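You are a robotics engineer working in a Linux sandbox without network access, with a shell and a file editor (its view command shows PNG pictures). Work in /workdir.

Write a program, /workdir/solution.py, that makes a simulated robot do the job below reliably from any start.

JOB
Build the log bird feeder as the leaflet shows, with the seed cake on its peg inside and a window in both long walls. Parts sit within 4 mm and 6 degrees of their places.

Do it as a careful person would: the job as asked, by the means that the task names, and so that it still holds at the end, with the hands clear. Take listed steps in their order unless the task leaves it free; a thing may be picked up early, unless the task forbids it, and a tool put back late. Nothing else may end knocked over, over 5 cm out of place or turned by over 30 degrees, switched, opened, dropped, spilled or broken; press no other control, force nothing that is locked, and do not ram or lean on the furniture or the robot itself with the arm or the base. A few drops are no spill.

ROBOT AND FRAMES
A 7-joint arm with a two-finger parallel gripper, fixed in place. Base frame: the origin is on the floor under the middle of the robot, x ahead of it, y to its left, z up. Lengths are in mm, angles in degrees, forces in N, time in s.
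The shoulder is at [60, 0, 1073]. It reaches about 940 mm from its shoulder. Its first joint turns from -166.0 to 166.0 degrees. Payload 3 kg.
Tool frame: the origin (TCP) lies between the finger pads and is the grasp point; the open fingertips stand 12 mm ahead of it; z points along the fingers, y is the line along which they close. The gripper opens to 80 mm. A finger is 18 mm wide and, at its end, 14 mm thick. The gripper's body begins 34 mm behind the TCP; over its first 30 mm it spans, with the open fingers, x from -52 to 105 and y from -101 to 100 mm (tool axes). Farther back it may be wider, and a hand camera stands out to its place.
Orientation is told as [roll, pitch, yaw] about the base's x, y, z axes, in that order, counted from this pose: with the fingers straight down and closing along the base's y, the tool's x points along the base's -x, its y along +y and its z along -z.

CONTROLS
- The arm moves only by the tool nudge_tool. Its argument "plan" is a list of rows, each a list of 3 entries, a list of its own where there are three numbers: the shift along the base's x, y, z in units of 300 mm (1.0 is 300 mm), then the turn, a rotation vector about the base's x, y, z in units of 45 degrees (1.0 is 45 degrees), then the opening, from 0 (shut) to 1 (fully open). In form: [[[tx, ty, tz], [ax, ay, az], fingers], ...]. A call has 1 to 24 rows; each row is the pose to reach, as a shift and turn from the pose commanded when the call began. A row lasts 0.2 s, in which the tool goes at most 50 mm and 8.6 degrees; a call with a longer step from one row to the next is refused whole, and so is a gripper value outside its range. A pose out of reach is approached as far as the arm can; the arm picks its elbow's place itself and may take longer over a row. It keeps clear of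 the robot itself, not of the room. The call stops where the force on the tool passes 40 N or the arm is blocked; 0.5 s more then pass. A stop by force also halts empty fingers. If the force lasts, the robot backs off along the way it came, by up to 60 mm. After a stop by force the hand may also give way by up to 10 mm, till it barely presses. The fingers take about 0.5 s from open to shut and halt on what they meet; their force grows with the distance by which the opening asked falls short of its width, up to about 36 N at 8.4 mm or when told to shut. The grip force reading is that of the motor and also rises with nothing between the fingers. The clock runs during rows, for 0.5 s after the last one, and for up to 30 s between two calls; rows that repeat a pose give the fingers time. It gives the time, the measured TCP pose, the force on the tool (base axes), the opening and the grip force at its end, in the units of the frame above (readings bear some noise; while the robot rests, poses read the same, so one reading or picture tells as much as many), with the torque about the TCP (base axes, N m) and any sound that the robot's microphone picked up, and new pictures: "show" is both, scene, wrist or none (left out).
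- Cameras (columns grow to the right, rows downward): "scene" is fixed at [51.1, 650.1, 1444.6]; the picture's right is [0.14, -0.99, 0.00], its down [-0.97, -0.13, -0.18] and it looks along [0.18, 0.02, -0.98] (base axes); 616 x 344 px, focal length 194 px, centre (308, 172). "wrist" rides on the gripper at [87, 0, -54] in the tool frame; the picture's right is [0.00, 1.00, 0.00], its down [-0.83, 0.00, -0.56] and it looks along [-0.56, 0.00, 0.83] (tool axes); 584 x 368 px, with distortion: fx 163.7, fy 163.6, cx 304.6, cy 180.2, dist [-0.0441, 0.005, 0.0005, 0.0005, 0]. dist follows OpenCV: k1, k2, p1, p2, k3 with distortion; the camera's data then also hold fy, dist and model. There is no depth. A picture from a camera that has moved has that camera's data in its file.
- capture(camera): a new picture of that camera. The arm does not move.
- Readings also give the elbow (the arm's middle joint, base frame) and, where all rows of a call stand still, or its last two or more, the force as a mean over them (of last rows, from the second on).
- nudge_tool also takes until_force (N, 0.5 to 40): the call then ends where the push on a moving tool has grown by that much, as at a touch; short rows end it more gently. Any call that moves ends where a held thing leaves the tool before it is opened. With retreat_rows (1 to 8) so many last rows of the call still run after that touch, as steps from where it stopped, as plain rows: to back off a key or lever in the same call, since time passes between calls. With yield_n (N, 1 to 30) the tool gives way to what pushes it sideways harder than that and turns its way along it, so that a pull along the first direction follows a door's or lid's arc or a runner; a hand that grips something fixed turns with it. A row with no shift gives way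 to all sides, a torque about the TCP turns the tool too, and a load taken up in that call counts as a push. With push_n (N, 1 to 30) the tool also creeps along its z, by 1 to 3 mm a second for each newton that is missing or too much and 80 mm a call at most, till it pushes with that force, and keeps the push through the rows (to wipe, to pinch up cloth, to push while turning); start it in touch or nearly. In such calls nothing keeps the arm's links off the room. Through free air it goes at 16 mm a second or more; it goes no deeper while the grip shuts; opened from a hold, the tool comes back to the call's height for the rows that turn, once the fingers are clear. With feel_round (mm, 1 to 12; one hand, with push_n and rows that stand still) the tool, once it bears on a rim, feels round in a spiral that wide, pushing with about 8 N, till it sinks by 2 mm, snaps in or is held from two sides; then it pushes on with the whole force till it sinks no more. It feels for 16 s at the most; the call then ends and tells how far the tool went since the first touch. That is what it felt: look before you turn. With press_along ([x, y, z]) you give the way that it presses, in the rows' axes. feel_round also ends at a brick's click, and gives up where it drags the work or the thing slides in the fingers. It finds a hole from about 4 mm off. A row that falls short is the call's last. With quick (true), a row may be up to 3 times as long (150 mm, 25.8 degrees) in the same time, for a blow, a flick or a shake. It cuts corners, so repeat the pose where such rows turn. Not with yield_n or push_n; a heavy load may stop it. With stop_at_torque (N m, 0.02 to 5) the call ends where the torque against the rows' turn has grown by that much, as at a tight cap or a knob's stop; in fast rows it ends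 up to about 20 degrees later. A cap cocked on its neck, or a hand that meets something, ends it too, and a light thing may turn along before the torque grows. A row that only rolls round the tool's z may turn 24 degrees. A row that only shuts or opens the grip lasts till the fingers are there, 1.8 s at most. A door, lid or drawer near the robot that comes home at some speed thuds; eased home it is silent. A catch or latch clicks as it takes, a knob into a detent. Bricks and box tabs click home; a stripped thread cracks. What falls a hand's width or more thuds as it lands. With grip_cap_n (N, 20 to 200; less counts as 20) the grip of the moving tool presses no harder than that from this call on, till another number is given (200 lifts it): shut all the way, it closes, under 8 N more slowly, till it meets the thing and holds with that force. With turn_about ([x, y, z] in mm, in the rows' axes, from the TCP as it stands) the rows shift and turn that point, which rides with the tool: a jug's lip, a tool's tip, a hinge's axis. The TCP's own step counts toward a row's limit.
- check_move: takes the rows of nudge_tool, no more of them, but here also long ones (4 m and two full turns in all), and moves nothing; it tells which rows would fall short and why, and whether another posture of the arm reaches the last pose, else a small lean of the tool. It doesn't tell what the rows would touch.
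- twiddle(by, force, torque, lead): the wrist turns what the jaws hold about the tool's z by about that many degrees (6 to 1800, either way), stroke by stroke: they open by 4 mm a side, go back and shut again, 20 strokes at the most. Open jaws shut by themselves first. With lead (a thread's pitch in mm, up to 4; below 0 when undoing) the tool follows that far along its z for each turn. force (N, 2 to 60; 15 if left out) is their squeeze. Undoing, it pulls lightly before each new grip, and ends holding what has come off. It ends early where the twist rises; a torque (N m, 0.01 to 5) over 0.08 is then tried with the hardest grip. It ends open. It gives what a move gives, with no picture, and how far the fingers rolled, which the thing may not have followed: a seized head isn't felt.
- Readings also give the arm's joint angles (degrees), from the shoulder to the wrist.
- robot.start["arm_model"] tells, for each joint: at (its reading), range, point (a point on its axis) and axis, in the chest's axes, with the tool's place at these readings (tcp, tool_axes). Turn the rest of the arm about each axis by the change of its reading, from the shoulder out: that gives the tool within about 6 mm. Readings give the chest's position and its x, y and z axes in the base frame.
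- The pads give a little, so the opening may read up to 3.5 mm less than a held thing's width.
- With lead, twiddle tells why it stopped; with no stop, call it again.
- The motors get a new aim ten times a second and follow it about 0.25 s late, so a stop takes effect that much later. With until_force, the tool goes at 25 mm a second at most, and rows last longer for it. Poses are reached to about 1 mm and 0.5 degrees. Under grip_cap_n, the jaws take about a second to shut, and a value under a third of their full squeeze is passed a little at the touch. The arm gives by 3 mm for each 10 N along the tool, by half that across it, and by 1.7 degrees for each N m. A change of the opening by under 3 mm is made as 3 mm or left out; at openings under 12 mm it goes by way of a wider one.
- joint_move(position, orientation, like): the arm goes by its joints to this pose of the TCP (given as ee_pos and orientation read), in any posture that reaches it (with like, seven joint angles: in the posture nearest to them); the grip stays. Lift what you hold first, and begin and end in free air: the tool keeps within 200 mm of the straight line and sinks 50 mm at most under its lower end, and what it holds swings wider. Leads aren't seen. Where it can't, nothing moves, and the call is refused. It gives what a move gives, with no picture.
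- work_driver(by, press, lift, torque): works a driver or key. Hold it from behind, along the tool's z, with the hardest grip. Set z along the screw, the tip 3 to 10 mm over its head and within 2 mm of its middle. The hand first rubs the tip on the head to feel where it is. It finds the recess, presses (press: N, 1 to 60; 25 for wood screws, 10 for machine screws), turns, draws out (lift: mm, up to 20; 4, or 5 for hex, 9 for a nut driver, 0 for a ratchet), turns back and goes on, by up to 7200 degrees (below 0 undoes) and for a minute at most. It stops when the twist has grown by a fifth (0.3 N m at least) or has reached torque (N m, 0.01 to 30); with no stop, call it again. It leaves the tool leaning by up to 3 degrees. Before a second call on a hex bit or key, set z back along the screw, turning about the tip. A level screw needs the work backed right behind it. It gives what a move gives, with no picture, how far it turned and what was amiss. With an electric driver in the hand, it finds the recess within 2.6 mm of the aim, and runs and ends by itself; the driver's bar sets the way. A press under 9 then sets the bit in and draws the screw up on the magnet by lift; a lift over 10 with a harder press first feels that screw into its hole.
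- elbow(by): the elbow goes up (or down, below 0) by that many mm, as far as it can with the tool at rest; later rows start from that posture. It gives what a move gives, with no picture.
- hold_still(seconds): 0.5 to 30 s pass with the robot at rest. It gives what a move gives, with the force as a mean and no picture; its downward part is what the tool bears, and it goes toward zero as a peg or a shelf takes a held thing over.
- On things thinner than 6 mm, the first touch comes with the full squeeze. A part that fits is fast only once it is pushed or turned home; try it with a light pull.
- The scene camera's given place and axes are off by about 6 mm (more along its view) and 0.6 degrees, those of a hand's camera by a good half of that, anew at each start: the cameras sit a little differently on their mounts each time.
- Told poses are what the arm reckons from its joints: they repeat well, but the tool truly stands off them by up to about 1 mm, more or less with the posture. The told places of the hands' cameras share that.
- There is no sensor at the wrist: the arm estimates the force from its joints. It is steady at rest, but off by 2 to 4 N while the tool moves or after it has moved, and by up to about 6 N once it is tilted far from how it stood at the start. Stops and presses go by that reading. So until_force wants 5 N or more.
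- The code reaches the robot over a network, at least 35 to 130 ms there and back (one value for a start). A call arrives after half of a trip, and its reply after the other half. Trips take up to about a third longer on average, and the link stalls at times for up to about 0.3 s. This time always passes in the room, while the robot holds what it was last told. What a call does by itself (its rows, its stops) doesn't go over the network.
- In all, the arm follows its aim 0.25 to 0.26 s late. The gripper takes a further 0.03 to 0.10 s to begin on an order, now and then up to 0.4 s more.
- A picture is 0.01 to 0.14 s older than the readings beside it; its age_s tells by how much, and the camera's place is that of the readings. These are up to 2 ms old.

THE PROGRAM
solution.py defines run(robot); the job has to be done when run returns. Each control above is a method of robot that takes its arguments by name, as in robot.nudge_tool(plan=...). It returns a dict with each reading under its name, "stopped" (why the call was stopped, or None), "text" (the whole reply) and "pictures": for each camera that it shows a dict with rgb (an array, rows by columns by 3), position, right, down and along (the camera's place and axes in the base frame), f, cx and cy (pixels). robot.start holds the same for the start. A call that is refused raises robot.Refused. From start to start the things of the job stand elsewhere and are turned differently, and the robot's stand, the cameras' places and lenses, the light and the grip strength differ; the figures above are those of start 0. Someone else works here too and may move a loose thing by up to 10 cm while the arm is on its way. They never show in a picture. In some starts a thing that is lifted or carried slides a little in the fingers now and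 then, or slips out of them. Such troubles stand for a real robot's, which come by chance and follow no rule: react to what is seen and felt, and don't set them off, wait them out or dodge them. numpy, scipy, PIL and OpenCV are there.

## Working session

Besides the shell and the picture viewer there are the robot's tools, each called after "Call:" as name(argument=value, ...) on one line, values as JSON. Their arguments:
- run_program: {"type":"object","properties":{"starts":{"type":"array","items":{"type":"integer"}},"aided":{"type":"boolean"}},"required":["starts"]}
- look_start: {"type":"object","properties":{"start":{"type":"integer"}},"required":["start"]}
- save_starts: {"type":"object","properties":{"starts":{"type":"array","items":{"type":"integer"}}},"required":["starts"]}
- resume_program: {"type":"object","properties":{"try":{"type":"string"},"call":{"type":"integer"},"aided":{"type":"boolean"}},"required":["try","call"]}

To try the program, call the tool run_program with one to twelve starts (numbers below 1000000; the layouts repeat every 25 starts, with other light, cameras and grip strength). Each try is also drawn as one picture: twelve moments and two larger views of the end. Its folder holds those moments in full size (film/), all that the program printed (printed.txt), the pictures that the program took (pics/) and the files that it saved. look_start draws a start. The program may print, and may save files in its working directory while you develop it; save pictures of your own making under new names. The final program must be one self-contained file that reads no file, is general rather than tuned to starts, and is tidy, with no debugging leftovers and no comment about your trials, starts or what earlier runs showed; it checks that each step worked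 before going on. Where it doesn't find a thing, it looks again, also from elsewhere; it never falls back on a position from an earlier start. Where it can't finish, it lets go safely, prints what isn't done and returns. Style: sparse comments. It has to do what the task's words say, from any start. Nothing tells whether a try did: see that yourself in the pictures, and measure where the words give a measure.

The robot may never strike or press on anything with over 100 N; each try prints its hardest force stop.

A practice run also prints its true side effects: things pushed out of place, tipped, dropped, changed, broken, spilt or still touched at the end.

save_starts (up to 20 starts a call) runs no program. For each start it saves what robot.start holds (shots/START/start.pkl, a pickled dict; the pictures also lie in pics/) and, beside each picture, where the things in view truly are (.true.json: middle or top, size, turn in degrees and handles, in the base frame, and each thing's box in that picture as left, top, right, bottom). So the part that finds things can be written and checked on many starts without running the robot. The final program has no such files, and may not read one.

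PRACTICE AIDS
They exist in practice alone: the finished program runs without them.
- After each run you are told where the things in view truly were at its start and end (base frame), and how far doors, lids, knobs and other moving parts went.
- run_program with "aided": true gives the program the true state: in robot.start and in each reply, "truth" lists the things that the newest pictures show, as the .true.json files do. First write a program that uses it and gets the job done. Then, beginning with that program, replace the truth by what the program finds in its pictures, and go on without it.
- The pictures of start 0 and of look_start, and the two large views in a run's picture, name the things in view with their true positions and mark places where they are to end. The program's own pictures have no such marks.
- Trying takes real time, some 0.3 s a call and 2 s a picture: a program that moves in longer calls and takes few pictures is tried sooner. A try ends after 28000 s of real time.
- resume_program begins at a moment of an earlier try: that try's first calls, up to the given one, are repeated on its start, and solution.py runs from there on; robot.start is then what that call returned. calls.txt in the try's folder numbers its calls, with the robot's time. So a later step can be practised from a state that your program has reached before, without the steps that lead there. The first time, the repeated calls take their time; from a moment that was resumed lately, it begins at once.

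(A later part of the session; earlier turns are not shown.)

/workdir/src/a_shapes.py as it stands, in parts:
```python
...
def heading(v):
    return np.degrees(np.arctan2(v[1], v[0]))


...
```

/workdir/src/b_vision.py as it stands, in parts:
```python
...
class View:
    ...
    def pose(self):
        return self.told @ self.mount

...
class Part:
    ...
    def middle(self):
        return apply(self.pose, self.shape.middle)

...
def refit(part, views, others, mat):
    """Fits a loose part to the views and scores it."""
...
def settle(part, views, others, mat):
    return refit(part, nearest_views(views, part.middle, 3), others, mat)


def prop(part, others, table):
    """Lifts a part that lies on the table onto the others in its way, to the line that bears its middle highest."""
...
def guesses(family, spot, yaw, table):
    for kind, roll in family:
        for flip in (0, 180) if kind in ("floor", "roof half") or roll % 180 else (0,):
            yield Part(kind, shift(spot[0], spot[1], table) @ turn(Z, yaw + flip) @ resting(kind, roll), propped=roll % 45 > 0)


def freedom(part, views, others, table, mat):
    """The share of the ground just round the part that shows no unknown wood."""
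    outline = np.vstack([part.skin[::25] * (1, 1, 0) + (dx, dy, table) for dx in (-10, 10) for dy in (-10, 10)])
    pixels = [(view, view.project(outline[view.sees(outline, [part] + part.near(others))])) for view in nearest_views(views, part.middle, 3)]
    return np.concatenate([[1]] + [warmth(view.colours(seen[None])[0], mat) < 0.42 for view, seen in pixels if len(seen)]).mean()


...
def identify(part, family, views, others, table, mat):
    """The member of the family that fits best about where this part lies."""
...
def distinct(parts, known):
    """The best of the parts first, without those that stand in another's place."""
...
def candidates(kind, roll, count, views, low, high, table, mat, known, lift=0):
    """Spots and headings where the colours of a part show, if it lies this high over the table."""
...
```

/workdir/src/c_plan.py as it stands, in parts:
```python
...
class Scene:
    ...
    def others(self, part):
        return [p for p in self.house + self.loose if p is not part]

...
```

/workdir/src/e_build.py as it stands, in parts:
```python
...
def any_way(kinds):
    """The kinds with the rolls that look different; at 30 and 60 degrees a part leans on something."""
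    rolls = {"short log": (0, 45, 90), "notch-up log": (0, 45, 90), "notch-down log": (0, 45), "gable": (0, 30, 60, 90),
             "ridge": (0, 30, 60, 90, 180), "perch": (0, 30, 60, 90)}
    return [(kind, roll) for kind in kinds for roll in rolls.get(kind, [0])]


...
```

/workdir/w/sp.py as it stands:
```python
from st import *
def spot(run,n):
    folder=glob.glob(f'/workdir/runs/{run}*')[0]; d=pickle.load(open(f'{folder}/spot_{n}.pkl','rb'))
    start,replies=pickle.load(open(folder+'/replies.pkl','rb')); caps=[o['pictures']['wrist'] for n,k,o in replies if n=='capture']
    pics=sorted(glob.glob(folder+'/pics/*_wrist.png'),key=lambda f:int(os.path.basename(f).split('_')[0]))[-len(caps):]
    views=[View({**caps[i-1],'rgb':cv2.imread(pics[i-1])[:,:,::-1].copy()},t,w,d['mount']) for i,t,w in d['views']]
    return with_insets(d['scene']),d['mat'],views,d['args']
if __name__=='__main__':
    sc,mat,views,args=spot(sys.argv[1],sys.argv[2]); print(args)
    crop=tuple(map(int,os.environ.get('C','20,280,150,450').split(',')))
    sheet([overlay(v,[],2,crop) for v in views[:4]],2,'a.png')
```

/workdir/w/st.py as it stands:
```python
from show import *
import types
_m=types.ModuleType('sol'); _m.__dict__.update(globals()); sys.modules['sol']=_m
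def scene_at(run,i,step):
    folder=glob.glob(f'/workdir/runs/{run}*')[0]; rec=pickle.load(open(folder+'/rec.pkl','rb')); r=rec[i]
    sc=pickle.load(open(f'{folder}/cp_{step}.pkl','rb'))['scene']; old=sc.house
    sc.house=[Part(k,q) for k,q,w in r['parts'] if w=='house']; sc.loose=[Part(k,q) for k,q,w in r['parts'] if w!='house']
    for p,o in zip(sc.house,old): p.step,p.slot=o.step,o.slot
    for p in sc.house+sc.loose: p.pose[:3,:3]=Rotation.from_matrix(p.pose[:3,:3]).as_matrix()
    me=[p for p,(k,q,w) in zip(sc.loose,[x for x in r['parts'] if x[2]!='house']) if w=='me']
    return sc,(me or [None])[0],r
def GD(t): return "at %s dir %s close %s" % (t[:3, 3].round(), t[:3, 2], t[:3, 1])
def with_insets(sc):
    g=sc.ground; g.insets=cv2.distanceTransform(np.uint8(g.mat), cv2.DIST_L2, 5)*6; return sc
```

```bash
cd /workdir; sed -n 310,600p src/e_build.py
```

```text
        if rows_between(planned, goal, 12) > 0.5:
            return False
        if not (arm.move(moved(goal, 40 * Z)) and arm.move(goal, pace=5, until_force=10)):
            return self.back_off(planned, part.middle)
        for opening in SOFT_GRIP if part.kind == "cake" else [0]:
            arm.grip(opening)
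        if not self.gripped(grasp, 0.3 * abs(polar(goal)[5]) + 3 * part.propped):
            arm.grip(grasp.opening)
            return self.back_off(planned, part.middle)
        if part.kind == "cake":
            arm.opening = min(arm.opening, arm.width + 1)
            spin = turn(Z, heading(-grasp.tool[:, 0]))
            part.pose, grasp = part.pose @ spin, grasp._replace(tool=inv(spin) @ grasp.tool)
        self.carried, self.hold, self.origin = part, grasp, arm.pose
        self.held = turn(X, grasp.roll) @ inv(arm.pose) @ part.pose
        self.held[1, 3] -= apply(self.held, grasp.tool[:3, 3])[1]
        arm.rise(30, pace=12)
        return self.holding() and self.leave_edge()

    def leave_edge(self):
        """Takes the held part in from the table's edge before it is lifted higher; False if it was lost."""
        arm, scene = self.arm, self.scene
        if scene.ground.exposure(self.carried.middle) < 20:
            return True
        step = scene.way_in(self.carried, arm.aim, arm.width)
        arm.move(moved(arm.aim, step * Z), moved(arm.aim, step), pace=30)
        return self.holding()

    def push(self, plan):
        """Pushes a part along with the shut fingers."""
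        arm, part, planned = self.arm, plan.part, plan.part.pose @ plan.tool
        if not self.expect(part, self.look_at(part.middle, 150)) or rows_between(planned, part.pose @ plan.tool, 12) > 0.5:
            return
        arm.opening, start, slack = 0, part.pose @ plan.tool, 5 * plan.slide / norm(plan.slide)
        if not (self.travel(moved(start, 40 * Z)) and arm.move(start, pace=5, until_force=10)):
            return self.back_off(planned, part.middle)
        arm.move(moved(start, plan.slide + slack), pace=5, until_force=12)
        arm.move(moved(arm.aim, -slack), moved(arm.aim, 60 * Z - slack), pace=12)
        self.scene.failed.append(planned)
        part.pose = pushed(part, start[:3, 3], plan.slide) @ part.pose
        self.expect(part, self.look_at(part.middle, 150))

    def back_off(self, pose, around):
        """After a failed approach: notes the pose, gets clear and looks at what lies around."""
        self.scene.failed.append(pose)
        self.arm.rise(50)
        self.search(around)
        return False

    def gripped(self, grasp, slack):
        if grasp.part.kind == "cake":
            return self.arm.width > SOFT_GRIP[-1] - 3 and self.arm.squeeze < 6
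        return abs(self.arm.width - grasp.width + 0.7) < 2.5 + slack and self.arm.width > 3

    def holding(self):
        """Whether the part is still in the fingers; if not, it is looked for."""
        arm, part = self.arm, self.carried
        part.pose = arm.pose @ self.held
        if part.kind == "cake":
            if arm.squeeze > 0.8 or colour_share([part], [arm.look()], [], self.mat) > 0.6:
                return True
        elif self.gripped(self.hold, 6):
            return True
        self.carried = None
        self.scene.loose.remove(part)
        arm.rise(40)
        self.search(part.middle)
        return False

    def carry(self, pose, height):
        """Brings the held part to this height over a pose; False if it didn't get there, or not as it was held."""
        arrived = self.travel(moved(pose @ inv(self.held), height * Z))
        if self.holding() and not arrived:
            self.scene.failed.append(pose @ inv(self.held))
            self.arm.rise(30)
        return arrived and self.carried is not None and self.track_held(self.arm.look())

    def sure_of_hold(self):
        return self.carried.kind == "cake" or self.carried.score > 0.8 * FOUND

    def let_go(self, aside=0):
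        arm, part = self.arm, self.carried
        part.pose, self.carried = arm.pose @ self.held, None
        arm.grip(self.hold.width + 4)
        clear = arm.aim @ shift(z=-30)
        arm.move(clear, moved(clear, 20 * Z + aside), pace=12)

    def set_aside(self, step):
        arm, part = self.arm, self.carried
        self.track_held(arm.look())
        spot = self.scene.free_spot(part, self.held, round(self.hold.width + 4), step)
        if spot is None:
            raise Stuck(f"there is no room to put the {part.kind} down")
        if not self.carry(spot.release, 38):
            return
        if self.sure_of_hold():
            arm.move(moved(spot.release @ inv(self.held), 8 * Z), pace=15)
        arm.move(moved(spot.release @ inv(self.held), -4 * Z), pace=2, until_force=7)
        if self.holding():
            self.let_go()
            part.pose, part.propped = spot.pose, False
            self.stood = [copy.copy(part)] if part.standing else self.stood
            self.expect(part, arm.look())

    def expect(self, part, view):
        """Whether a part lies where it should; if not, it is looked for."""
        if self.still_there(part, view):
            return True
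        self.scene.loose.remove(part)
        self.search(part.middle)
        return False

    def insert(self, seat, build):
        """Lowers the held part into its seat; where it catches, slides it in widening rings. Returns how high it stays."""
        arm, spot = self.arm, (0, 0, 0)

        def at(height, x, y, yaw):
            return moved(seat @ shift(x, y) @ turn(Z, yaw), height * Z) @ inv(self.held)

        def height():
            return (inv(seat) @ arm.pose @ self.held)[2, 3] / seat[2, 2]

        for _ in range(4):
            arm.move(at(-2, *spot), pace=2, until_force=8)
            level = height()
            if level < build.play:
                break
            for radius in (0.7, 1.3, 1.9, 2.5)[:3 if level < build.play + 1.2 else 4]:
                wiggle = 1 if level < 0.7 * build.depth else 0.2 * radius
                ring = [(radius * np.cos(a), radius * np.sin(a), wiggle * np.sin(2 * a + 0.8))
                        for a in np.linspace(0, 2 * np.pi, int(6 + 4 * radius))]
                arm.run([at(level - 1.4, *point) for point in ring])
                if height() < level - 0.8:
                    spot = ring[-1]
                    break
            else:
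                break
        return height()

    def build_in(self, step, slot, variant):
        arm, scene, part, build = self.arm, self.scene, self.carried, BUILD[self.carried.kind]
        seat = scene.floor.pose @ slot @ variant
        # A roof half hides the house from the camera, unless the hand stands back.
        back = -70 * seat[:3, 0] * np.sign(self.held[0, 0]) * (part.kind == "roof half")
        if not (self.carry(moved(seat, back), build.depth + 38) and self.sure_of_hold()):
            return
        for allowance in (0.5, 1.0, 1.5):
            arm.move(moved(seat @ inv(self.held), back + (build.depth + 14) * Z), pace=15)
            if not self.holding():
                return
            view = arm.look()
            if not (self.track_held(view) and self.sure_of_hold()):
                return
            standing = self.track_house(view)
            seat = self.slot_pose(step, slot, view) @ variant if standing else seat
            if not (standing and self.supported(step, view)):
                self.set_aside(step)
                self.find_house()
                return self.inspect()
            above = moved(seat @ inv(self.held), (build.depth + 14) * Z)
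            arm.move(above, pace=15)
            arm.move(moved(above, -11 * Z), pace=6)
            if self.insert(seat, build) < build.play + allowance:
                break
            arm.move(above, pace=6)
        else:
            return scene.failed.append(seat @ inv(self.held))
        square = scene.floor.pose @ slot @ variant @ inv(self.held)
        square[2, 3] = arm.pose[2, 3] + 0.3
        arm.move(square, pace=1.5)
        self.let_go(back)
        view = arm.look()
        self.track_house(view)
        part.step, part.slot = step, slot if part.kind == "roof half" else slot @ variant
        scene.loose.remove(part)
        scene.house.append(part)
        self.check_seat(part, view)
        if abs(arm.joints[2]) > 25:
            arm.straighten()

    def check_seat(self, part, view):
        """Measures how a part of the house sits, if in doubt from a second side; out of its place, it counts as loose again."""
        scene = self.scene
        for again in (False, True):
            views = [view, self.look_over(part)] if again else [view]
            seat = self.slot_pose(part.step, part.slot, views[-1])
            best = fit_seat(part.kind, seat, views, scene.others(part), self.mat)
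            step, rotvec = gap(seat, best.pose)
            part.score = best.score
            if best.score > FOUND and norm(best.skin - apply(seat, part.shape.skin)).max() < 3.6:
                part.pose = moved(seat, step * (1, 1, 0), rotvec * Z)
                return
        scene.house.remove(part)
        part.pose, part.propped = best.pose, True
        if best.score > FOUND:
            scene.loose.append(part)
        else:
            self.search(part.middle)

    def supply(self, kind):
        """The loose parts for a step; a window log that lies otherwise counts as one of this kind, turned over."""
        parts = [p for p in self.scene.loose if piece(p.kind) == piece(kind)]
        for part, side in itertools.product(parts, (1, -1)):
            if part.doubtful:
                view = self.look_at(part.middle + side * 130 * part.pose[:3, 1] * (1, 1, 0), 130)
                tell_window(part, [view], self.scene.others(part), self.mat)
        others = sum(p.kind != kind and p.pose[2, 2] > 0.7 for p in parts + self.scene.house if piece(p.kind) == piece(kind))
        for part in parts:
            if part.kind != kind and (part.pose[2, 2] <= 0.7 or others > 2 and not any(p.kind == kind for p in parts)):
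                part.kind, part.pose = kind, part.pose @ shift(z=24) @ turn(X, 180)
        return [p for p in parts if p.kind == kind]

    def choose(self, step, slots):
        """The next grasp, and the step that it serves; None if its part is only to be moved out of the way."""
        scene, kind = self.scene, STEPS[step][0]
        if not self.supply(kind):
            self.search(scene.floor.middle)
        parts = self.supply(kind)
        if not parts:
            raise Stuck(f"no {kind} was found")
        grasps = [scene.grasp(p, scene.others(p), slots) for p in parts]
        if all(g.tool is None for g in grasps):
            grasps = [scene.next_grasp(p, slots) for p in parts]
        if all(g.tool is None for g in grasps):
            grasps = [scene.push(p) for p in parts]
        grasp = min(grasps, key=lambda g: g.cost + norm(g.part.middle - scene.floor.middle) / 80 - 100 * g.part.propped)
        if grasp.tool is None:
            raise Stuck(f"the hand can't get at a {kind}")
        urgent = scene.endangered(step, grasp.part)
        rescue = scene.next_grasp(urgent) if urgent else None
        if rescue and rescue.tool is not None:
            return rescue, None
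        return grasp, step if grasp.part.kind == kind else None

    def work_on(self, step):
        """Builds one part in, or moves one so that this becomes possible."""
        slots = self.scene.open_slots(step)
        if not self.carried:
            grasp, self.wanted = self.choose(step, slots)
            if not (self.pick if grasp.slide is None else self.push)(grasp):
                return
        seat = self.scene.seat_for(self.carried, self.held, slots) if self.wanted == step and self.sure_of_hold() else None
        if seat:
            self.build_in(step, *seat)
        else:
            self.set_aside(step)

    def inspect(self):
        """Checks that the outermost parts of the house are in their places."""
        checked = []
        while parts := [p for p in self.scene.outermost() if p not in checked]:
            checked.append(parts[0])
            self.check_seat(parts[0], self.look_over(parts[0]))

    def unfinished(self):
        """The steps with open slots, and how many."""
        counts = [len(self.scene.open_slots(step) if self.scene else slots) for step, (_, slots, _) in enumerate(STEPS)]
        return {step: count for step, count in enumerate(counts) if count}

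    def build(self):
        for _ in range(70):
            self.work_on(min(self.unfinished()))
            if not self.unfinished():
                self.inspect()
            if not self.unfinished():
                return
        raise Stuck("a part would not go in")

    def withdraw(self):
        """Takes the hand clear; a part that it still holds goes back to where it was picked up."""
        if self.carried:
            self.travel(moved(self.origin, 20 * Z))
            self.arm.move(moved(self.origin, -4 * Z), pace=2, until_force=7)
            self.let_go()
        self.arm.rise(max(OVERVIEW - self.arm.aim[2, 3], 0))


def run(robot):
    builder = Builder(robot)
    try:
        builder.survey()
        builder.build()
        print("The bird feeder is built.")
    except (Stuck, robot.Refused) as reason:
        left = [f"{count} x {STEPS[step][0]}" for step, count in builder.unfinished().items()]
        print(f"Stopped: {reason}. Not built in: {', '.join(left) or 'nothing'}.")
    finally:
        builder.withdraw()
```

```bash
cd /workdir/w; cat > t40.py <<'E'
from sp import *
import inspect
for n in (3,6):
    sc,mat,views,args=spot('051_start517',n); around=args[0]; print(args)
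    fam=any_way(['gable']); known=sc.others(None); found=[]
    low,high=around[:2]-260,around[:2]+260
    for (kind, roll), lift in itertools.product(fam, args[3]):
        for sp_, yaw in candidates(kind, roll, 4, views, low, high, sc.table, mat, known, lift) if roll % 90 == 0 else ():
            for p in guesses([(kind, roll)], sp_, yaw, sc.table):
                q=settle(prop(p, known, sc.table) if lift else p, views, known, mat); found.append(q)
                print(roll,lift,sp_,yaw,'%.3f'%q.score,q.middle.round(),q.propped)
    ch=distinct([p for p in found if p.score>0.02],known)
    for p in ch[:5]:
        b=identify(p,fam,views,known,sc.table,mat); print('id from %.3f'%p.score,p.middle.round(),'->','%.3f'%b.score,b.middle.round(),b.pose[2,:3],b.propped, freedom(b,views,known,sc.table,mat))
E
OMP_NUM_THREADS=1 python3 t40.py
```

```text
(array([404.52, 574.19, 739.43]), 260, 0.4, (0, 25, 60, 95))
0 0 [432.52 587.19] 56.0 0.146 [432. 587. 764.] False
0 0 [444.52 578.19] 40.0 0.109 [444. 577. 764.] False
0 0 [543.52 386.19] 44.0 0.004 [538. 388. 764.] False
0 0 [552.52 374.19] 48.0 0.029 [549. 376. 764.] False
0 25 [426.52 578.19] 56.0 0.155 [427. 579. 764.] True
0 25 [537.52 377.19] 48.0 0.018 [536. 380. 763.] True
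0 25 [438.52 569.19] 68.0 0.092 [444. 584. 832.] True
0 25 [450.52 560.19] 80.0 0.064 [453. 577. 838.] True
0 60 [414.52 560.19] 56.0 0.086 [415. 562. 767.] True
0 60 [450.52 587.19] 40.0 0.094 [450. 588. 764.] True
0 60 [441.52 557.19] 80.0 0.081 [444. 574. 841.] True
0 60 [459.52 509.19] 136.0 0.035 [460. 510. 888.] True
0 95 [408.52 551.19] 56.0 0.098 [409. 554. 768.] True
0 95 [462.52 509.19] 136.0 0.035 [462. 510. 889.] True
0 95 [441.52 572.19] 92.0 0.052 [441. 589. 830.] True
0 95 [468.52 524.19] 124.0 0.030 [458. 538. 869.] True
90 0 [441.52 581.19] 56.0 0.253 [441. 579. 748.] False
90 0 [441.52 581.19] 56.0 0.089 [441. 582. 748.] False
90 0 [585.52 407.19] 228.0 0.001 [583. 407. 748.] False
90 0 [585.52 407.19] 228.0 0.001 [582. 410. 748.] False
90 0 [630.52 398.19] 164.0 0.000 [626. 400. 748.] False
90 0 [630.52 398.19] 164.0 0.000 [627. 399. 748.] False
90 0 [636.52 590.19] 124.0 0.034 [638. 591. 748.] False
90 0 [636.52 590.19] 124.0 0.033 [635. 591. 748.] False
90 25 [438.52 575.19] 56.0 0.185 [438. 575. 758.] True
90 25 [438.52 575.19] 56.0 0.088 [437. 575. 758.] True
90 25 [555.52 371.19] 52.0 0.020 [551. 374. 754.] True
90 25 [555.52 371.19] 52.0 0.036 [551. 369. 752.] True
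90 25 [546.52 449.19] 148.0 0.003 [546. 450. 856.] True
90 25 [546.52 449.19] 148.0 0.008 [549. 450. 854.] True
90 25 [615.52 584.19] 180.0 0.046 [616. 583. 749.] True
90 25 [615.52 584.19] 180.0 0.060 [616. 585. 748.] True
90 60 [432.52 563.19] 56.0 0.161 [433. 565. 759.] True
90 60 [432.52 563.19] 56.0 0.115 [431. 565. 762.] True
90 60 [516.52 473.19] 136.0 0.036 [516. 473. 874.] True
90 60 [516.52 473.19] 136.0 0.021 [517. 474. 873.] True
90 60 [165.52 386.19] 316.0 0.002 [165. 387. 749.] True
90 60 [165.52 386.19] 316.0 0.013 [163. 387. 747.] True
90 60 [519.52 392.19] 236.0 0.038 [522. 393. 837.] True
90 60 [519.52 392.19] 236.0 0.045 [519. 391. 837.] True
90 95 [423.52 551.19] 56.0 0.128 [422. 550. 789.] True
90 95 [423.52 551.19] 56.0 0.099 [422. 552. 784.] True
90 95 [456.52 509.19] 316.0 0.067 [457. 509. 873.] True
90 95 [456.52 509.19] 316.0 0.041 [457. 509. 874.] True
id from 0.185 [438. 575. 758.] -> 0.383 [438. 579. 770.] [-0.07  0.61  0.79] True 0.971830985915493
id from 0.092 [444. 584. 832.] -> 0.010 [442. 597. 813.] [-0.56  0.39  0.73] True 0.47619047619047616
id from 0.060 [616. 585. 748.] -> 0.055 [619. 585. 762.] [0.   0.51 0.86] True 0.754054054054054
id from 0.045 [519. 391. 837.] -> 0.154 [526. 383. 762.] [-0.01  1.   -0.  ] True 1.0
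id from 0.036 [551. 369. 752.] -> 0.125 [550. 359. 763.] [-0.02  0.85  0.52] True 1.0
(array([450.93, 439.27, 739.43]), 260, 0.4, (0, 25, 60, 95))
0 0 [433.93 584.27] 56.0 0.127 [434. 584. 764.] False
0 0 [490.93 545.27] 136.0 0.124 [491. 542. 764.] False
0 0 [550.93 485.27] 136.0 0.004 [549. 484. 764.] False
0 0 [442.93 569.27] 36.0 0.065 [444. 570. 764.] False
0 25 [433.93 563.27] 56.0 0.145 [433. 564. 779.] True
0 25 [457.93 548.27] 84.0 0.046 [459. 565. 849.] True
0 25 [490.93 524.27] 136.0 0.019 [491. 524. 853.] True
0 25 [442.93 548.27] 68.0 0.002 [450. 565. 845.] True
0 60 [424.93 527.27] 52.0 0.012 [424. 526. 857.] True
0 60 [493.93 491.27] 136.0 0.019 [494. 492. 891.] True
0 60 [385.93 242.27] 136.0 0.000 [387. 242. 764.] True
0 60 [475.93 596.27] 56.0 0.035 [483. 609. 814.] True
0 95 [487.93 479.27] 132.0 0.030 [488. 480. 890.] True
90 0 [442.93 581.27] 56.0 0.289 [442. 578. 748.] False
90 0 [442.93 581.27] 56.0 0.105 [442. 582. 748.] False
90 0 [475.93 557.27] 308.0 0.046 [474. 554. 748.] False
90 0 [475.93 557.27] 308.0 0.039 [475. 556. 748.] False
90 0 [544.93 503.27] 136.0 0.002 [543. 501. 748.] False
90 0 [544.93 503.27] 136.0 0.000 [540. 502. 748.] False
90 0 [628.93 590.27] 0.0 0.040 [628. 590. 748.] False
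90 0 [628.93 590.27] 0.0 0.034 [629. 590. 748.] False
90 25 [442.93 563.27] 56.0 0.017 [443. 563. 823.] True
90 25 [442.93 563.27] 56.0 0.020 [443. 565. 821.] True
90 25 [622.93 239.27] 44.0 0.017 [624. 240. 754.] True
90 25 [622.93 239.27] 44.0 0.021 [624. 239. 754.] True
90 25 [472.93 533.27] 312.0 0.008 [472. 534. 832.] True
90 25 [472.93 533.27] 312.0 0.010 [474. 535. 833.] True
90 25 [532.93 470.27] 312.0 0.006 [536. 470. 827.] True
90 25 [532.93 470.27] 312.0 0.006 [534. 469. 829.] True
90 60 [439.93 533.27] 56.0 0.040 [440. 533. 850.] True
90 60 [439.93 533.27] 56.0 0.043 [440. 533. 849.] True
90 60 [607.93 278.27] 228.0 0.008 [607. 279. 754.] True
90 60 [607.93 278.27] 228.0 0.010 [607. 278. 757.] True
90 60 [481.93 494.27] 320.0 0.027 [482. 494. 876.] True
90 60 [481.93 494.27] 320.0 0.032 [482. 495. 873.] True
90 95 [484.93 473.27] 316.0 0.052 [485. 474. 875.] True
90 95 [484.93 473.27] 316.0 0.049 [485. 475. 874.] True
id from 0.145 [433. 564. 779.] -> 0.283 [440. 577. 775.] [-0.09  0.57  0.82] True 0.9523809523809523
id from 0.124 [491. 542. 764.] -> 0.108 [486. 537. 766.] [-0.05  0.51  0.86] True 0.6521739130434783
id from 0.052 [485. 474. 875.] -> 0.114 [480. 470. 836.] [-0.05  1.    0.02] True 0.8333333333333334
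id from 0.043 [440. 533. 849.] -> 0.068 [451. 527. 866.] [-0.08  0.86  0.5 ] True 1.0
id from 0.040 [628. 590. 748.] -> 0.047 [618. 591. 764.] [ 0. -0.  1.] False 0.8648648648648649
```

```bash
cd /workdir; cat src/c_plan.py
```

```text
# ---------------------------------------------------------------- the leaflet's steps

def roof_slot(side, raised=0):
    """A roof half on its pegs; with its eave raised by some degrees it rests on its upper edge."""
    return turn(Z, side) @ shift(45 + raised / 8, 0, 113.6 + 0.73 * raised) @ turn(Z, -90) @ turn(X, raised - SLOPE) @ shift(0, 14.6, -3.25)


def across(height):
    return [shift(x, 0, height) @ turn(Z, 90) for x in (58, -58)]


def lengthwise(height):
    return [shift(0, y, height) for y in (44, -44)]


# Each step has a kind, its places on the floor and the step that it rests on.
STEPS = [("cake", [shift(0, 0, 15)], None), ("short log", across(16.2), None), ("notch-up log", lengthwise(28.5), 1),
         ("short log", across(40.7), 2), ("notch-down log", lengthwise(53), 3), ("short log", across(65.2), 4),
         ("perch", [shift(0, -88, 15)], None), ("gable", lengthwise(77.5), 5), ("ridge", [shift(0, 0, 106) @ turn(Z, 90)], 7),
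         ("roof half", [roof_slot(0), roof_slot(180)], 7)]

# How wide each kind is in the fingers, how far from its middle it rests, how deep its seat is, and how high it may read when home.
Build = namedtuple("Build", "width span depth play")
BUILD = {"cake": Build(49.6, 0, 20, 1), "short log": Build(18, 44, 6, 1), "notch-up log": Build(18, 58, 6, 1),
         "notch-down log": Build(18, 58, 6, 1), "perch": Build(9.6, 40, 12, 1.4), "gable": Build(18, 58, 6, 0.2),
         "ridge": Build(13.6, 44, 21, 1.3), "roof half": Build(11.3, 44, 22, 1)}
Rest = namedtuple("Rest", "regrasps pose release")
STOCK = Counter(piece(kind) for kind, slots, _ in STEPS for _ in slots)

# The peg or post by which a part is turned up from its side: where and at what angle it is pinched, and its width.
PIVOTS = {"gable": ((46.5, 7, 54.6), 70, 6), "perch": ((40, 10, 10.2), 65, 15.8)}


@functools.cache
def rests(kind):
    """The ways that a part can lie: the regrasps to get it upright, its pose, and a pose from which it settles into that."""
    ways = [(0, 0, 0, 0)]
    if piece(kind) in ("short log", "window log", "ridge"):
        rolls = (90, -90, 180) if kind == "ridge" else (90, -90, 180, 45, -45, 135, -135)
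        ways += [(1, 0, 90, 0), (1, 0, -90, 0)] + [(2, roll, 0, 0) for roll in rolls]
    elif kind in PIVOTS:
        ways += [(0, 0, 0, 15), (0, 0, 0, -15), (1, 90, 0, 0), (1, -90, 0, 0)]
    return [Rest(regrasps, resting(kind, roll, pitch), resting(kind, roll + lean, pitch)) for regrasps, roll, pitch, lean in ways]


def best_rest(kind, tool, opening):
    """The way nearest to upright in which the part can be put down from this hold; long parts are stood on end on the way."""
    for rest in rests(kind):
        if (rest.release @ tool)[2, 2] < -UPRIGHT:
            lowest = apply(rest.release @ tool, hand_points(opening))[:, 2].min()
            if lowest > -3:
                return rest._replace(release=moved(rest.release, max(1 - lowest, 0) * Z))
    return Rest(3, None, None)


def variants(kind):
    """The ways to bring a part into its slot, as poses in the slot's frame with their costs."""
    if kind == "roof half":
        return [(inv(roof_slot(0)) @ roof_slot(0, raised), raised / 2) for raised in (0, 6, 12)]
    return [(turn(Z, angle), 0) for angle in range(0, 360, 15 if kind == "cake" else 180)]


# ---------------------------------------------------------------- planning

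SHOULDER = np.array([60, 0, 1073])
UPPER_ARM, FOREARM = 326.6, 392.8
DOWN = turn(Y, 180)
FINGER = Shape((0, finger_solids(0)[:2])).skin
BODY = Shape((0, [box((-32, 32), (-102, 102), (-100, -34)) + [plane((d * 12, 0, 10), (d * 22, 0, -34)) for d in (1, -1)],
                  box((-53, 0), (-40, 40), (-100, -46)), box((0, 80), (-16, 16), (-100, -46)),
                  box((68, 116), (-18, 18), (-95, -42))]), spacing=6).skin
WRIST = Shape((0, [cone(0, 0, (-260, -100), 60, sides=8)]), spacing=30).skin
SET_ASIDE = 15.0
UPRIGHT = 0.55  # the least downward share of the fingers' direction
Grasp = namedtuple("Grasp", "cost part tool roll width opening slide", defaults=[None] * 5)


@functools.lru_cache(64)
def hand_points(opening):
    finger = FINGER + opening / 2 * Y
    return np.vstack([BODY[BODY[:, 2] > -90], WRIST, finger, finger * (1, -1, 1)]).astype(np.float32)


def twist(poses):
    """The hand's yaw against the line from the shoulder, in the range that the wrist turns through."""
    return wrap(heading(-poses[..., :2, 0].T) - heading((poses[..., :3, 3] - SHOULDER).T) - 45) + 45


def strain(poses):
    """How awkward each tool pose is for the arm; infinite where it is out of reach."""
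    axis = poses[:, :3, 2]
    back = SHOULDER - (poses[:, :3, 3] - 207 * axis)
    along, outward = (back * axis).sum(1), -back[:, :2] / norm(back[:, :2])[:, None]
    stretch, wrung = np.hypot(along, norm(back - along[:, None] * axis) - 88), abs(twist(poses) - 45)
    forearm = 77.8 - np.degrees(np.arctan2(back[:, 2], norm(back[:, :2]) - 88)) - corner(FOREARM, stretch, UPPER_ARM)
    folded = np.degrees(np.arctan2((axis[:, :2] * outward).sum(1), -axis[:, 2])) - forearm
    cost = np.maximum(abs(stretch - 460) - 220, 0) / 10 + np.maximum(wrung - 100, 0) / 25 + np.maximum(folded, 0) / 4
    return np.where((stretch > 190) & (stretch < 710) & (wrung < 157) & (axis[:, 2] < -UPRIGHT), cost, np.inf)


class Relief:
    """The heights of everything on the table around a spot."""

    def __init__(self, clouds, table, centre, extent=300, cell=1.0):
        self.low, self.cell, self.widened = np.float32(centre[:2] - extent), cell, {}
        self.heights = np.full((int(2 * extent / cell),) * 2, table, np.float32)
        points = np.vstack(clouds)
        points = points[(abs(points[:, :2] - centre[:2]) < extent - cell).all(1)]
        np.maximum.at(self.heights, self.index(points), np.float32(points[:, 2]))

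    def index(self, points):
        cells = np.clip((points[..., :2] - self.low) / self.cell, 0, len(self.heights) - 1).astype(np.int32)
        return cells[..., 0], cells[..., 1]

    def room(self, poses, points, margin):
        """How far the points, carried by each pose, stay above the things widened by the margin."""
        if margin not in self.widened:
            x, y = np.meshgrid(*[np.arange(-(margin // self.cell), margin // self.cell + 1) * self.cell] * 2)
            self.widened[margin] = cv2.dilate(self.heights, np.uint8(np.hypot(x, y) <= margin))
        poses = np.float32(poses)
        world = np.float32(points) @ poses[:, :3, :3].transpose(0, 2, 1) + poses[:, None, :3, 3]
        return (world[..., 2] - self.widened[margin][self.index(world)]).min(1)

    def crowding(self, poses, opening, least=1.5):
        """A cost for how near the hand comes to things; infinite where it would touch."""
        cost, points = strain(poses), hand_points(opening)
        for margin, price in ((least, np.inf), (3, 3), (6, 1)):
            open_ = np.nonzero(np.isfinite(cost))[0]
            cost[open_[self.room(poses[open_], points, margin) < margin - 0.1]] += price
        return cost


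def pinches(kind, rest):
    """Tool poses from above, across the part as it lies, with their costs and the part's width there."""
    shape, pad = SHAPES[kind], np.array(list(itertools.product(np.linspace(-7.5, 7.5, 6), [0], np.linspace(-4.5, 10.5, 6))))
    top, steps = apply(rest, shape.corners)[:, 2].max(), (shape.high[0] - 5) // 9
    for pitch in (0, 10, -10, 20, -20, 30, -30, 45, -45):
        lowest = 12 * np.cos(np.radians(pitch)) + 9 * np.sin(np.radians(abs(pitch))) + (9.2 if kind == "roof half" else 1.6)
        for x, z in [(0, 17)] if kind == "cake" else itertools.product(np.arange(-steps, steps + 1) * 9, np.arange(lowest, top + 9, 3)):
            pose = inv(rest) @ shift(x, 0, z) @ turn(Y, pitch) @ DOWN
            skin = apply(inv(pose), shape.skin)
            between = skin[(abs(skin[:, 0]) < 9) & (abs(skin[:, 2] - 3) < 9), 1]
            if len(between) and np.ptp(between) < 60:
                pose, width = pose @ shift(y=(between.min() + between.max()) / 2), round(np.ptp(between), 1)
                touching = (shape.distance(apply(pose, [pad + side * (width / 2 - 1) * Y for side in (1, -1)])) < 0).mean()
                if touching > 0.24:
                    cost = 4 * (1 - touching) + 25 * max(0.38 - touching, 0) + (x / 35) ** 2 + (pitch / 14) ** 2
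                    spins = [spin for spin, _ in variants(kind)] if kind == "cake" else [pose @ turn(Z, flip) @ inv(pose) for flip in (0, 180)]
                    yield from ((cost, spin @ pose, width) for spin in spins)
    if kind in PIVOTS and abs(rest[2, 1]) > 0.9:
        ((x, y, z), angle, width), side = PIVOTS[kind], np.sign(rest[2, 1])
        yield from ((5, shift(d * x, side * y, z) @ turn(Z, 90 * side) @ turn(Y, angle) @ DOWN, width) for d in (1, -1))


@functools.cache
def grips(kind):
    """Costs, tool poses in the part's frame, rolls against its faces, widths, openings, and the put-downs before it can be built in."""
    options = []
    for rest in [way.pose for way in rests(kind) if way.pose[2, 0] ** 2 < 0.5 and np.allclose(way.pose, way.release)]:
        itself = Relief([apply(rest, SHAPES[kind].skin)], 0, np.zeros(3), 250)
        for cost, pose, width in pinches(kind, rest):
            steady = pose[2, 2] < -0.93 and abs(pose[0, 3]) <= 0.66 * BUILD[kind].span + 0.1 and abs(width - BUILD[kind].width) < 1
            detours = 0 if steady else 1 + best_rest(kind, pose, round(width + 4)).regrasps
            cost += max(10 - itself.room(rest @ pose[None], BODY, 2)[0], 0) / 2
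            for roll in (0, 8, -8, 15, -15, 22, -22) if rest[2, 2] > 0.9 else [0]:
                tool, least = pose @ turn(X, roll), round(width + 6 + 0.6 * abs(roll))
                for opening, margin, price in [(least, 0, abs(roll) / 2)] if roll else [(least, 1.5, 0), (least + 6, 1.5, 0), (least, 0, 5)]:
                    if detours < 4 and itself.room(rest @ tool[None], hand_points(opening), margin)[0] > 0.3:
                        options.append((cost + price, tool, roll, width, opening, max(detours, abs(roll) > 15)))
                        break
    return [np.array(column) for column in zip(*sorted(options, key=lambda o: o[0] + SET_ASIDE * o[5] ** 2))]


@functools.cache
def pushing_hands():
    """Poses of the shut hand, upright and tilted, with the fingertips just over the origin or over a board lying there."""
    hands = [turn(Z, towards) @ turn(Y, tilt) @ turn(Z, yaw) @ DOWN
             for tilt in (0, 20, 40) for towards in range(0, 360, 30 if tilt else 360) for yaw in range(0, 360, 30)]
    tips = np.array(list(itertools.product((-9, 9), (-14.5, 14.5), [12])))
    return np.array([moved(hand, (lift - apply(hand, tips)[:, 2].min()) * Z - 12 * hand[:3, 2] * (1, 1, 0)) for hand in hands for lift in (2, 9)])


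def pushed(part, spot, slide):
    """Roughly how a lying part moves when a spot of it is pushed along."""
    gyration, lever = 0.55 * part.shape.high[0], np.cross(spot - part.middle, slide)[2] / norm(slide)
    step = slide / (1 + (lever / gyration) ** 2)
    return shift(*part.middle + step) @ turn(Z, np.degrees(norm(step) * lever / gyration ** 2)) @ shift(*-part.middle)


class Scene:
    """What is known of the table: the house so far (its floor first), the loose parts and what else is in the way."""

    def __init__(self, table, floor, fixtures, ground):
        self.table, self.house, self.fixtures, self.ground = table, [floor], fixtures, ground
        self.loose, self.failed = [], []

    @property
    def floor(self):
        return self.house[0]

    def relief(self, parts, centre, **size):
        return Relief([p.skin for p in parts + self.fixtures] + [self.ground.clutter], self.table, centre, **size)

    def others(self, part):
        return [p for p in self.house + self.loose if p is not part]

    def planned(self, first, last):
        return [Part(kind, self.floor.pose @ slot) for kind, slots, _ in STEPS[first:last] for slot in slots]

    def open_slots(self, step):
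        return [slot for slot in STEPS[step][1] if not any(p.step == step and norm(p.slot[:3, 3] - slot[:3, 3]) < 1 for p in self.house)]

    def supports(self, step):
        return [p for p in self.house[1:] if p.step == STEPS[step][2]]

    def outermost(self):
        top = max((p.step for p in self.house[1:] if p.kind != "perch"), default=None)
        return [p for p in self.house[1:] if p.step == top or p.kind == "perch"]

    def doubt(self, poses):
        """A cost for tool poses like those that the hand has failed at."""
        alike = [(norm(poses[:, :3, 3] - pose[:3, 3]) < 20) & ((poses[:, :3, :3] * pose[:3, :3]).sum((1, 2)) > 2.992) for pose in self.failed]
        return 6.0 * np.sum(alike, axis=0) ** 2

    def seat_costs(self, site, kind, slots, tools, margin):
        """The cost of building with each grasp, by slot and variant."""
        cost = lambda poses: site.crowding(poses, BUILD[kind].width + 3, margin) + self.doubt(poses)
        return np.array([[price + cost(self.floor.pose @ slot @ variant @ tools) for variant, price in variants(kind)] for slot in slots])

    def grasp(self, part, obstacles, slots=()):
        """The best grasp of the part; it costs dearly if the part has to be put down on its way into a slot."""
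        costs, poses, rolls, widths, openings, detours = grips(part.kind)
        around, itself = self.relief(obstacles, part.middle), Relief([part.skin], self.table, part.middle, 200)
        site = self.relief(obstacles, self.floor.middle) if slots else None
        costs = costs + SET_ASIDE * detours ** 2 + 1e3 * np.isinf(strain(part.pose @ poses)) + self.doubt(part.pose @ poses)
        order = np.argsort(costs, kind="stable")
        best = Grasp(np.inf, part)
        for chunk in np.array_split(order, len(order) // 60 + 1):
            if costs[chunk[0]] >= min(best.cost, 1e3):
                break
            for opening, roll in set(zip(openings[chunk], rolls[chunk])):
                chosen = chunk[(openings[chunk] == opening) & (rolls[chunk] == roll)]
                chosen = chosen[itself.room(part.pose @ poses[chosen], hand_points(opening), 0) > 0]
                total = costs[chosen] + around.crowding(part.pose @ poses[chosen], opening)
                if site:
                    fit_for = np.nonzero((detours[chosen] == 0) & (total < best.cost))[0]
                    holds = poses[chosen[fit_for]] @ turn(X, -roll)
                    total[fit_for] += self.seat_costs(site, part.kind, slots, holds, 1).min((0, 1)).clip(max=SET_ASIDE)
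                if len(total) and total.min() < best.cost:
                    best = Grasp(total.min(), part, poses[chosen[total.argmin()]], roll, widths[chosen[total.argmin()]], opening)
        for wider in (8, 8) if best.tool is not None else ():
            if min(relief.room(part.pose @ best.tool[None], hand_points(best.opening + wider), 3)[0] for relief in (around, itself)) > 1:
                best = best._replace(opening=best.opening + wider)
        return best

    def seat_for(self, part, held, slots):
        """The slot and the variant that suit this hold; None if there is no such."""
        tool = inv(held)
        if abs(tool[0, 3]) > 0.66 * BUILD[part.kind].span + 8 or tool[2, 2] > -0.88 or abs(tool[2, 1]) > 0.1:
            return None
        costs = self.seat_costs(self.relief(self.others(part), self.floor.middle), part.kind, slots, tool[None], 0)[..., 0]
        slot, variant = np.unravel_index(costs.argmin(), costs.shape)
        return (slots[slot], variants(part.kind)[variant][0]) if costs.min() < SET_ASIDE else None

    def next_grasp(self, part, slots=(), avoid=()):
        """A grasp of the part or, if it is hemmed in, of a loose part that has to go first."""
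        direct = self.grasp(part, self.others(part), slots)
        if direct.tool is not None or len(avoid) > 1:
            return direct
        neighbours = [p for p in part.near(self.loose) if p not in avoid]
        groups = [[p] for p in neighbours] + [list(pair) for pair in itertools.combinations(neighbours, 2)]
        if np.isfinite(self.grasp(part, self.house).cost):
            for group in sorted(groups, key=lambda g: sum(norm(p.middle - part.middle) for p in g))[:12]:
                if np.isfinite(self.grasp(part, [p for p in self.others(part) if p not in group]).cost):
                    first = self.next_grasp(group[0], (), avoid + (part,))
                    if first.tool is not None:
                        return first._replace(cost=first.cost + 2 * SET_ASIDE)
        return direct

    def push(self, part):
        """Where to set the shut fingers beside a part that can't be grasped, and the slide that takes it to where it can."""
        others, best, half = self.others(part), Grasp(np.inf, part), part.shape.high[0]
        around, itself = self.relief(others, part.middle), Relief([part.skin], self.table, part.middle, 200)
        centre = shift(*part.middle[:2], self.table) @ turn(Z, heading(part.pose[:, 0]))
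        lying = centre @ resting(part.kind) if part.propped else part.pose
        for angle, x in [(0, 0), (180, 0), *itertools.product((90, -90, 60, 120, -60, -120), half * np.array([0, 0.5, -0.5, 0.85, -0.85]))]:
            way, hands = (centre @ turn(Z, angle))[:3, 0], centre @ shift(x) @ pushing_hands()
            poses = np.array([shift(*-back * way) @ hands for back in range(int(half) + 30, -20, -4)])
            first_touch = np.argmin([itself.room(row, hand_points(0)[::4], 3) > 0 for row in poses], axis=0)
            starts = poses[first_touch - 1, np.arange(len(hands))][first_touch > 0]
            starts = starts[itself.room(starts, hand_points(0), 2) > 0]
            costs = around.crowding(starts, 0) + self.doubt(starts) + 20 * (1 + starts[:, 2, 2]) + abs(x) / 20 + 4 * (angle % 90 > 0)
            starts, costs = starts[np.argsort(costs)[:40]], np.sort(costs)[:40]
            for length in range(30, 61 if x else 181, 30):
                motion = pushed(part, apply(centre, x * X), length * way)
                costs = np.maximum(costs, around.crowding(shift(*length * way) @ starts, 0))
                if (costs.min(initial=np.inf) >= best.cost or around.room(motion[None], part.skin[::20] + 3 * Z, 0)[0] < 0
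                        or not self.ground.holds(apply(motion, part.middle + 20 * np.array([X, -X, Y, -Y])))):
                    break
                total = costs.min() + length / 15 + self.grasp(Part(part.kind, motion @ lying), others).cost
                if total < best.cost:
                    best = Grasp(total, part, inv(part.pose) @ starts[costs.argmin()], opening=0, slide=length * way)
        return best

    def endangered(self, step, spared):
        """A loose part that the hand could hardly get at once this step is built."""
        coming = self.planned(step, step + 1)
        for part in self.floor.near(self.loose, 60):
            if part is not spared:
                later = [p for p in part.near(self.loose) if turn_of(p.kind, step) >= turn_of(part.kind, step) and p is not spared]
                if self.grasp(part, self.house + coming + later).cost > self.grasp(part, self.house + later).cost + 8:
                    return part
        return None

    def way_in(self, part, tool, opening):
        """A low shift that takes a held part in from the table's edge, if possible to where there is bare mat around it."""
        steps, outline = grid((-150, -150), (151, 151), 0, 30).reshape(-1, 3), part.skin[::8]
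        ways = np.array([[shift(*share * step) for step in steps] for share in np.linspace(0, 1, 8)])
        relief = self.relief(self.others(part), part.middle, extent=500, cell=4.0)
        points = np.vstack([apply(tool, hand_points(opening)[::4]), outline])
        lifts = np.max([20 - relief.room(poses, points, 16) for poses in ways], axis=0).clip(0)
        costs = self.ground.exposure(part.middle + steps) + 1.5 * lifts + norm(steps) / 6 - relief.room(ways[-1], outline, 48) / 2
        best = np.argmin(costs + strain(ways[-1] @ tool))
        return steps[best] + lifts[best] * Z

    def free_spot(self, part, held, opening, step):
        """A Rest on the bare mat, as upright as the hold allows, where the part can be picked up well when its turn comes."""
        centre, rest = self.floor.middle, best_rest(part.kind, inv(held), opening)
        if rest.pose is None:
            return None
        now = self.relief(self.others(part), centre, extent=800, cell=4.0)
        later = self.relief(self.others(part) + self.planned(step, turn_of(part.kind, step, last=True) + 1), centre, extent=800, cell=4.0)
        points = self.ground.mosaic.points[::2, ::2][self.ground.mat[::2, ::2]]
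        points = points[abs(norm(points[:, :2] - SHOULDER[:2]) - 560) < 200]
        places = np.tile([turn(Z, yaw) for yaw in range(0, 360, 15)], (len(points), 1, 1))
        places[:, :3, 3] = np.repeat(points, 24, axis=0)
        tool, hand = rest.release @ inv(held), part.pose @ inv(held)
        costs = norm(places[:, :2, 3] - part.pose[:2, 3]) / 60 + abs(twist(places @ tool) - twist(hand)) / 90
        costs += strain(places @ tool) + self.doubt(places @ tool) + np.maximum(300 - norm(places[:, :2, 3] - centre[:2]), 0) / 30
        costs += self.ground.exposure(places[:, :2, 3]) / 25
        outline = apply(rest.pose, part.shape.skin[::len(part.shape.skin) // 60]) * (1, 1, 0) + Z
        _, tools, _, _, openings, detours = grips(part.kind)
        tools = rest.pose @ tools
        usual = np.nonzero((detours <= rest.regrasps) & (tools[:, 2, 2] < -UPRIGHT))[0]
        itself = Relief([apply(rest.pose, part.shape.skin)], 0, np.zeros(3), 250)
        usual = list(itertools.islice((k for k in usual if itself.room(tools[None, k], hand_points(openings[k]), 0)[0] > 0.3), 4))
        for margin in (32, 24, 12):
            for chunk in np.array_split(places[np.argsort(costs)[:np.isfinite(costs).sum()]], 200):
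                chunk = chunk[self.ground.holds(outline @ chunk[:, :3, :3].transpose(0, 2, 1) + chunk[:, None, :3, 3])]
                chunk = chunk[later.room(chunk, outline, margin) > 0]
                chunk = chunk[now.room(chunk @ tool, hand_points(opening + 4), 8) > 0]
                easy = [(strain(chunk @ tools[k]) < 2) & (later.room(chunk @ tools[k], hand_points(openings[k] + 4), 12) > 1.4) for k in usual]
                for place in chunk[np.any(easy, axis=0)]:
                    return rest._replace(pose=place @ rest.pose, release=place @ rest.release)
        return None


def turn_of(kind, step, last=False):
    """The next step, or the last, that takes a part of this kind."""
    return ([k for k in range(step, len(STEPS)) if STEPS[k][0] == kind] or [step])[-last]
```

```bash
cd /workdir/w; cat > t41.py <<'E'
from sp import *
for n in (3,6):
    sc,mat,views,args=spot('051_start517',n); around=args[0]
    fam=any_way(['gable']); known=sc.others(None)
    start={3:(438.52,575.19,90),6:(433.93,563.27,0)}[n]
    p=settle(prop(next(guesses([('gable',start[2])],start[:2],56,sc.table)),known,sc.table),views,known,mat)
    b=identify(p,fam,views,known,sc.table,mat)
    for k in range(4):
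        print('%.3f'%b.score,b.middle.round(1),b.pose[2,:3],heading(b.pose[:,0]))
        settle(b,views,known,mat)
    print('all views')
    for k in range(3):
        refit(b,views,known,mat)
        print('%.3f'%b.score,b.middle.round(1),b.pose[2,:3],heading(b.pose[:,0]))
    for pr in (0,1):
      for g in guesses(fam,b.middle,heading(b.pose[:,0]),sc.table):
        g=settle(prop(g,known,sc.table) if pr else g,views,known,mat); a=g.score; settle(g,views,known,mat)
        print('  ',pr,'%.2f %.2f'%(a,g.score),g.middle.round(1),g.pose[2,:3])
E
OMP_NUM_THREADS=1 python3 t41.py
```

```text
0.373 [437.9 579.4 770.3] [-0.07  0.61  0.79] 55.51250966995424
0.638 [438.2 580.7 765. ] [-0.01  0.62  0.79] 55.15945473382169
0.642 [438.2 580.7 764.8] [-0.    0.62  0.79] 55.13958219237357
0.641 [438.2 580.8 764.8] [-0.    0.62  0.79] 55.14414789805798
all views
0.666 [438.2 580.9 764.5] [-0.    0.62  0.79] 55.16738250011558
0.668 [438.2 580.9 764.4] [-0.    0.62  0.79] 55.17184591856662
0.668 [438.2 580.9 764.4] [-0.    0.62  0.79] 55.17117632704495
   0 0.14 0.15 [438.7 579.5 764. ] [0. 0. 1.]
   0 0.64 0.64 [438.2 580.7 764.8] [-0.    0.62  0.79]
   0 0.13 0.13 [438.  582.3 767.1] [0.02 0.53 0.84]
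   0 0.38 0.64 [438.3 580.8 764.6] [-0.    0.62  0.78]
   0 0.10 0.10 [439.3 582.  754.9] [0.01 0.88 0.48]
   0 0.22 0.25 [440.3 578.8 748.4] [ 0.  1. -0.]
   0 0.09 0.09 [439.8 580.7 748.4] [0. 1. 0.]
   1 0.11 0.11 [439.3 581.4 772.3] [-0.09 -0.07  0.99]
   1 0.29 0.46 [438.9 581.4 766.2] [-0.04  0.62  0.79]
   1 0.12 0.12 [439.1 582.  773.6] [0.09 0.48 0.87]
   1 0.37 0.64 [438.3 580.8 764.7] [-0.    0.62  0.79]
   1 0.08 0.08 [438.3 581.7 770.7] [0.15 0.84 0.51]
   1 0.19 0.23 [440.8 579.8 755.4] [-0.11  0.99 -0.01]
   1 0.08 0.08 [440.1 579.9 755.2] [ 0.08  1.   -0.03]
0.278 [439.8 576.9 774.9] [-0.1   0.56  0.82] 56.241979739052
0.443 [438.9 579.4 768.4] [-0.04  0.61  0.79] 56.18486015957856
0.526 [438.1 580.8 764.8] [-0.01  0.62  0.78] 55.54616584060349
0.524 [438.1 581.  764.5] [-0.01  0.62  0.78] 55.47436543217523
all views
0.521 [438.1 581.1 764.2] [-0.01  0.62  0.78] 55.43699228397344
0.521 [438.1 581.1 764.1] [-0.01  0.62  0.78] 55.4274807872141
0.519 [438.1 581.1 764.1] [-0.01  0.62  0.78] 55.42937048616306
   0 0.20 0.20 [436.8 581.  764. ] [-0. -0.  1.]
   0 0.52 0.52 [438.1 581.  764.5] [-0.01  0.62  0.78]
   0 0.07 0.08 [438.7 579.8 766.4] [0.01 0.47 0.88]
   0 0.33 0.33 [439.5 579.9 762.1] [-0.    0.72  0.7 ]
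   0 0.04 0.07 [439.1 572.9 763.3] [-0.08  0.87  0.49]
   0 0.14 0.13 [439.2 580.6 748.4] [ 0.  1. -0.]
   0 0.12 0.12 [439.6 581.6 748.4] [ 0.  1. -0.]
   1 0.13 0.14 [438.6 581.3 772.5] [-0.09  0.02  1.  ]
   1 0.26 0.29 [440.5 581.3 771.3] [-0.09  0.58  0.81]
   1 0.06 0.07 [439.1 583.3 769.1] [0.1  0.45 0.89]
   1 0.13 0.25 [437.6 581.9 762.8] [-0.03  0.71  0.71]
   1 0.04 0.04 [440.8 582.7 766.6] [0.1  0.88 0.47]
   1 0.08 0.09 [438.1 579.2 757.2] [-0.05  0.99  0.11]
   1 0.08 0.08 [439.8 578.9 757.1] [ 0.08  0.99 -0.09]
```

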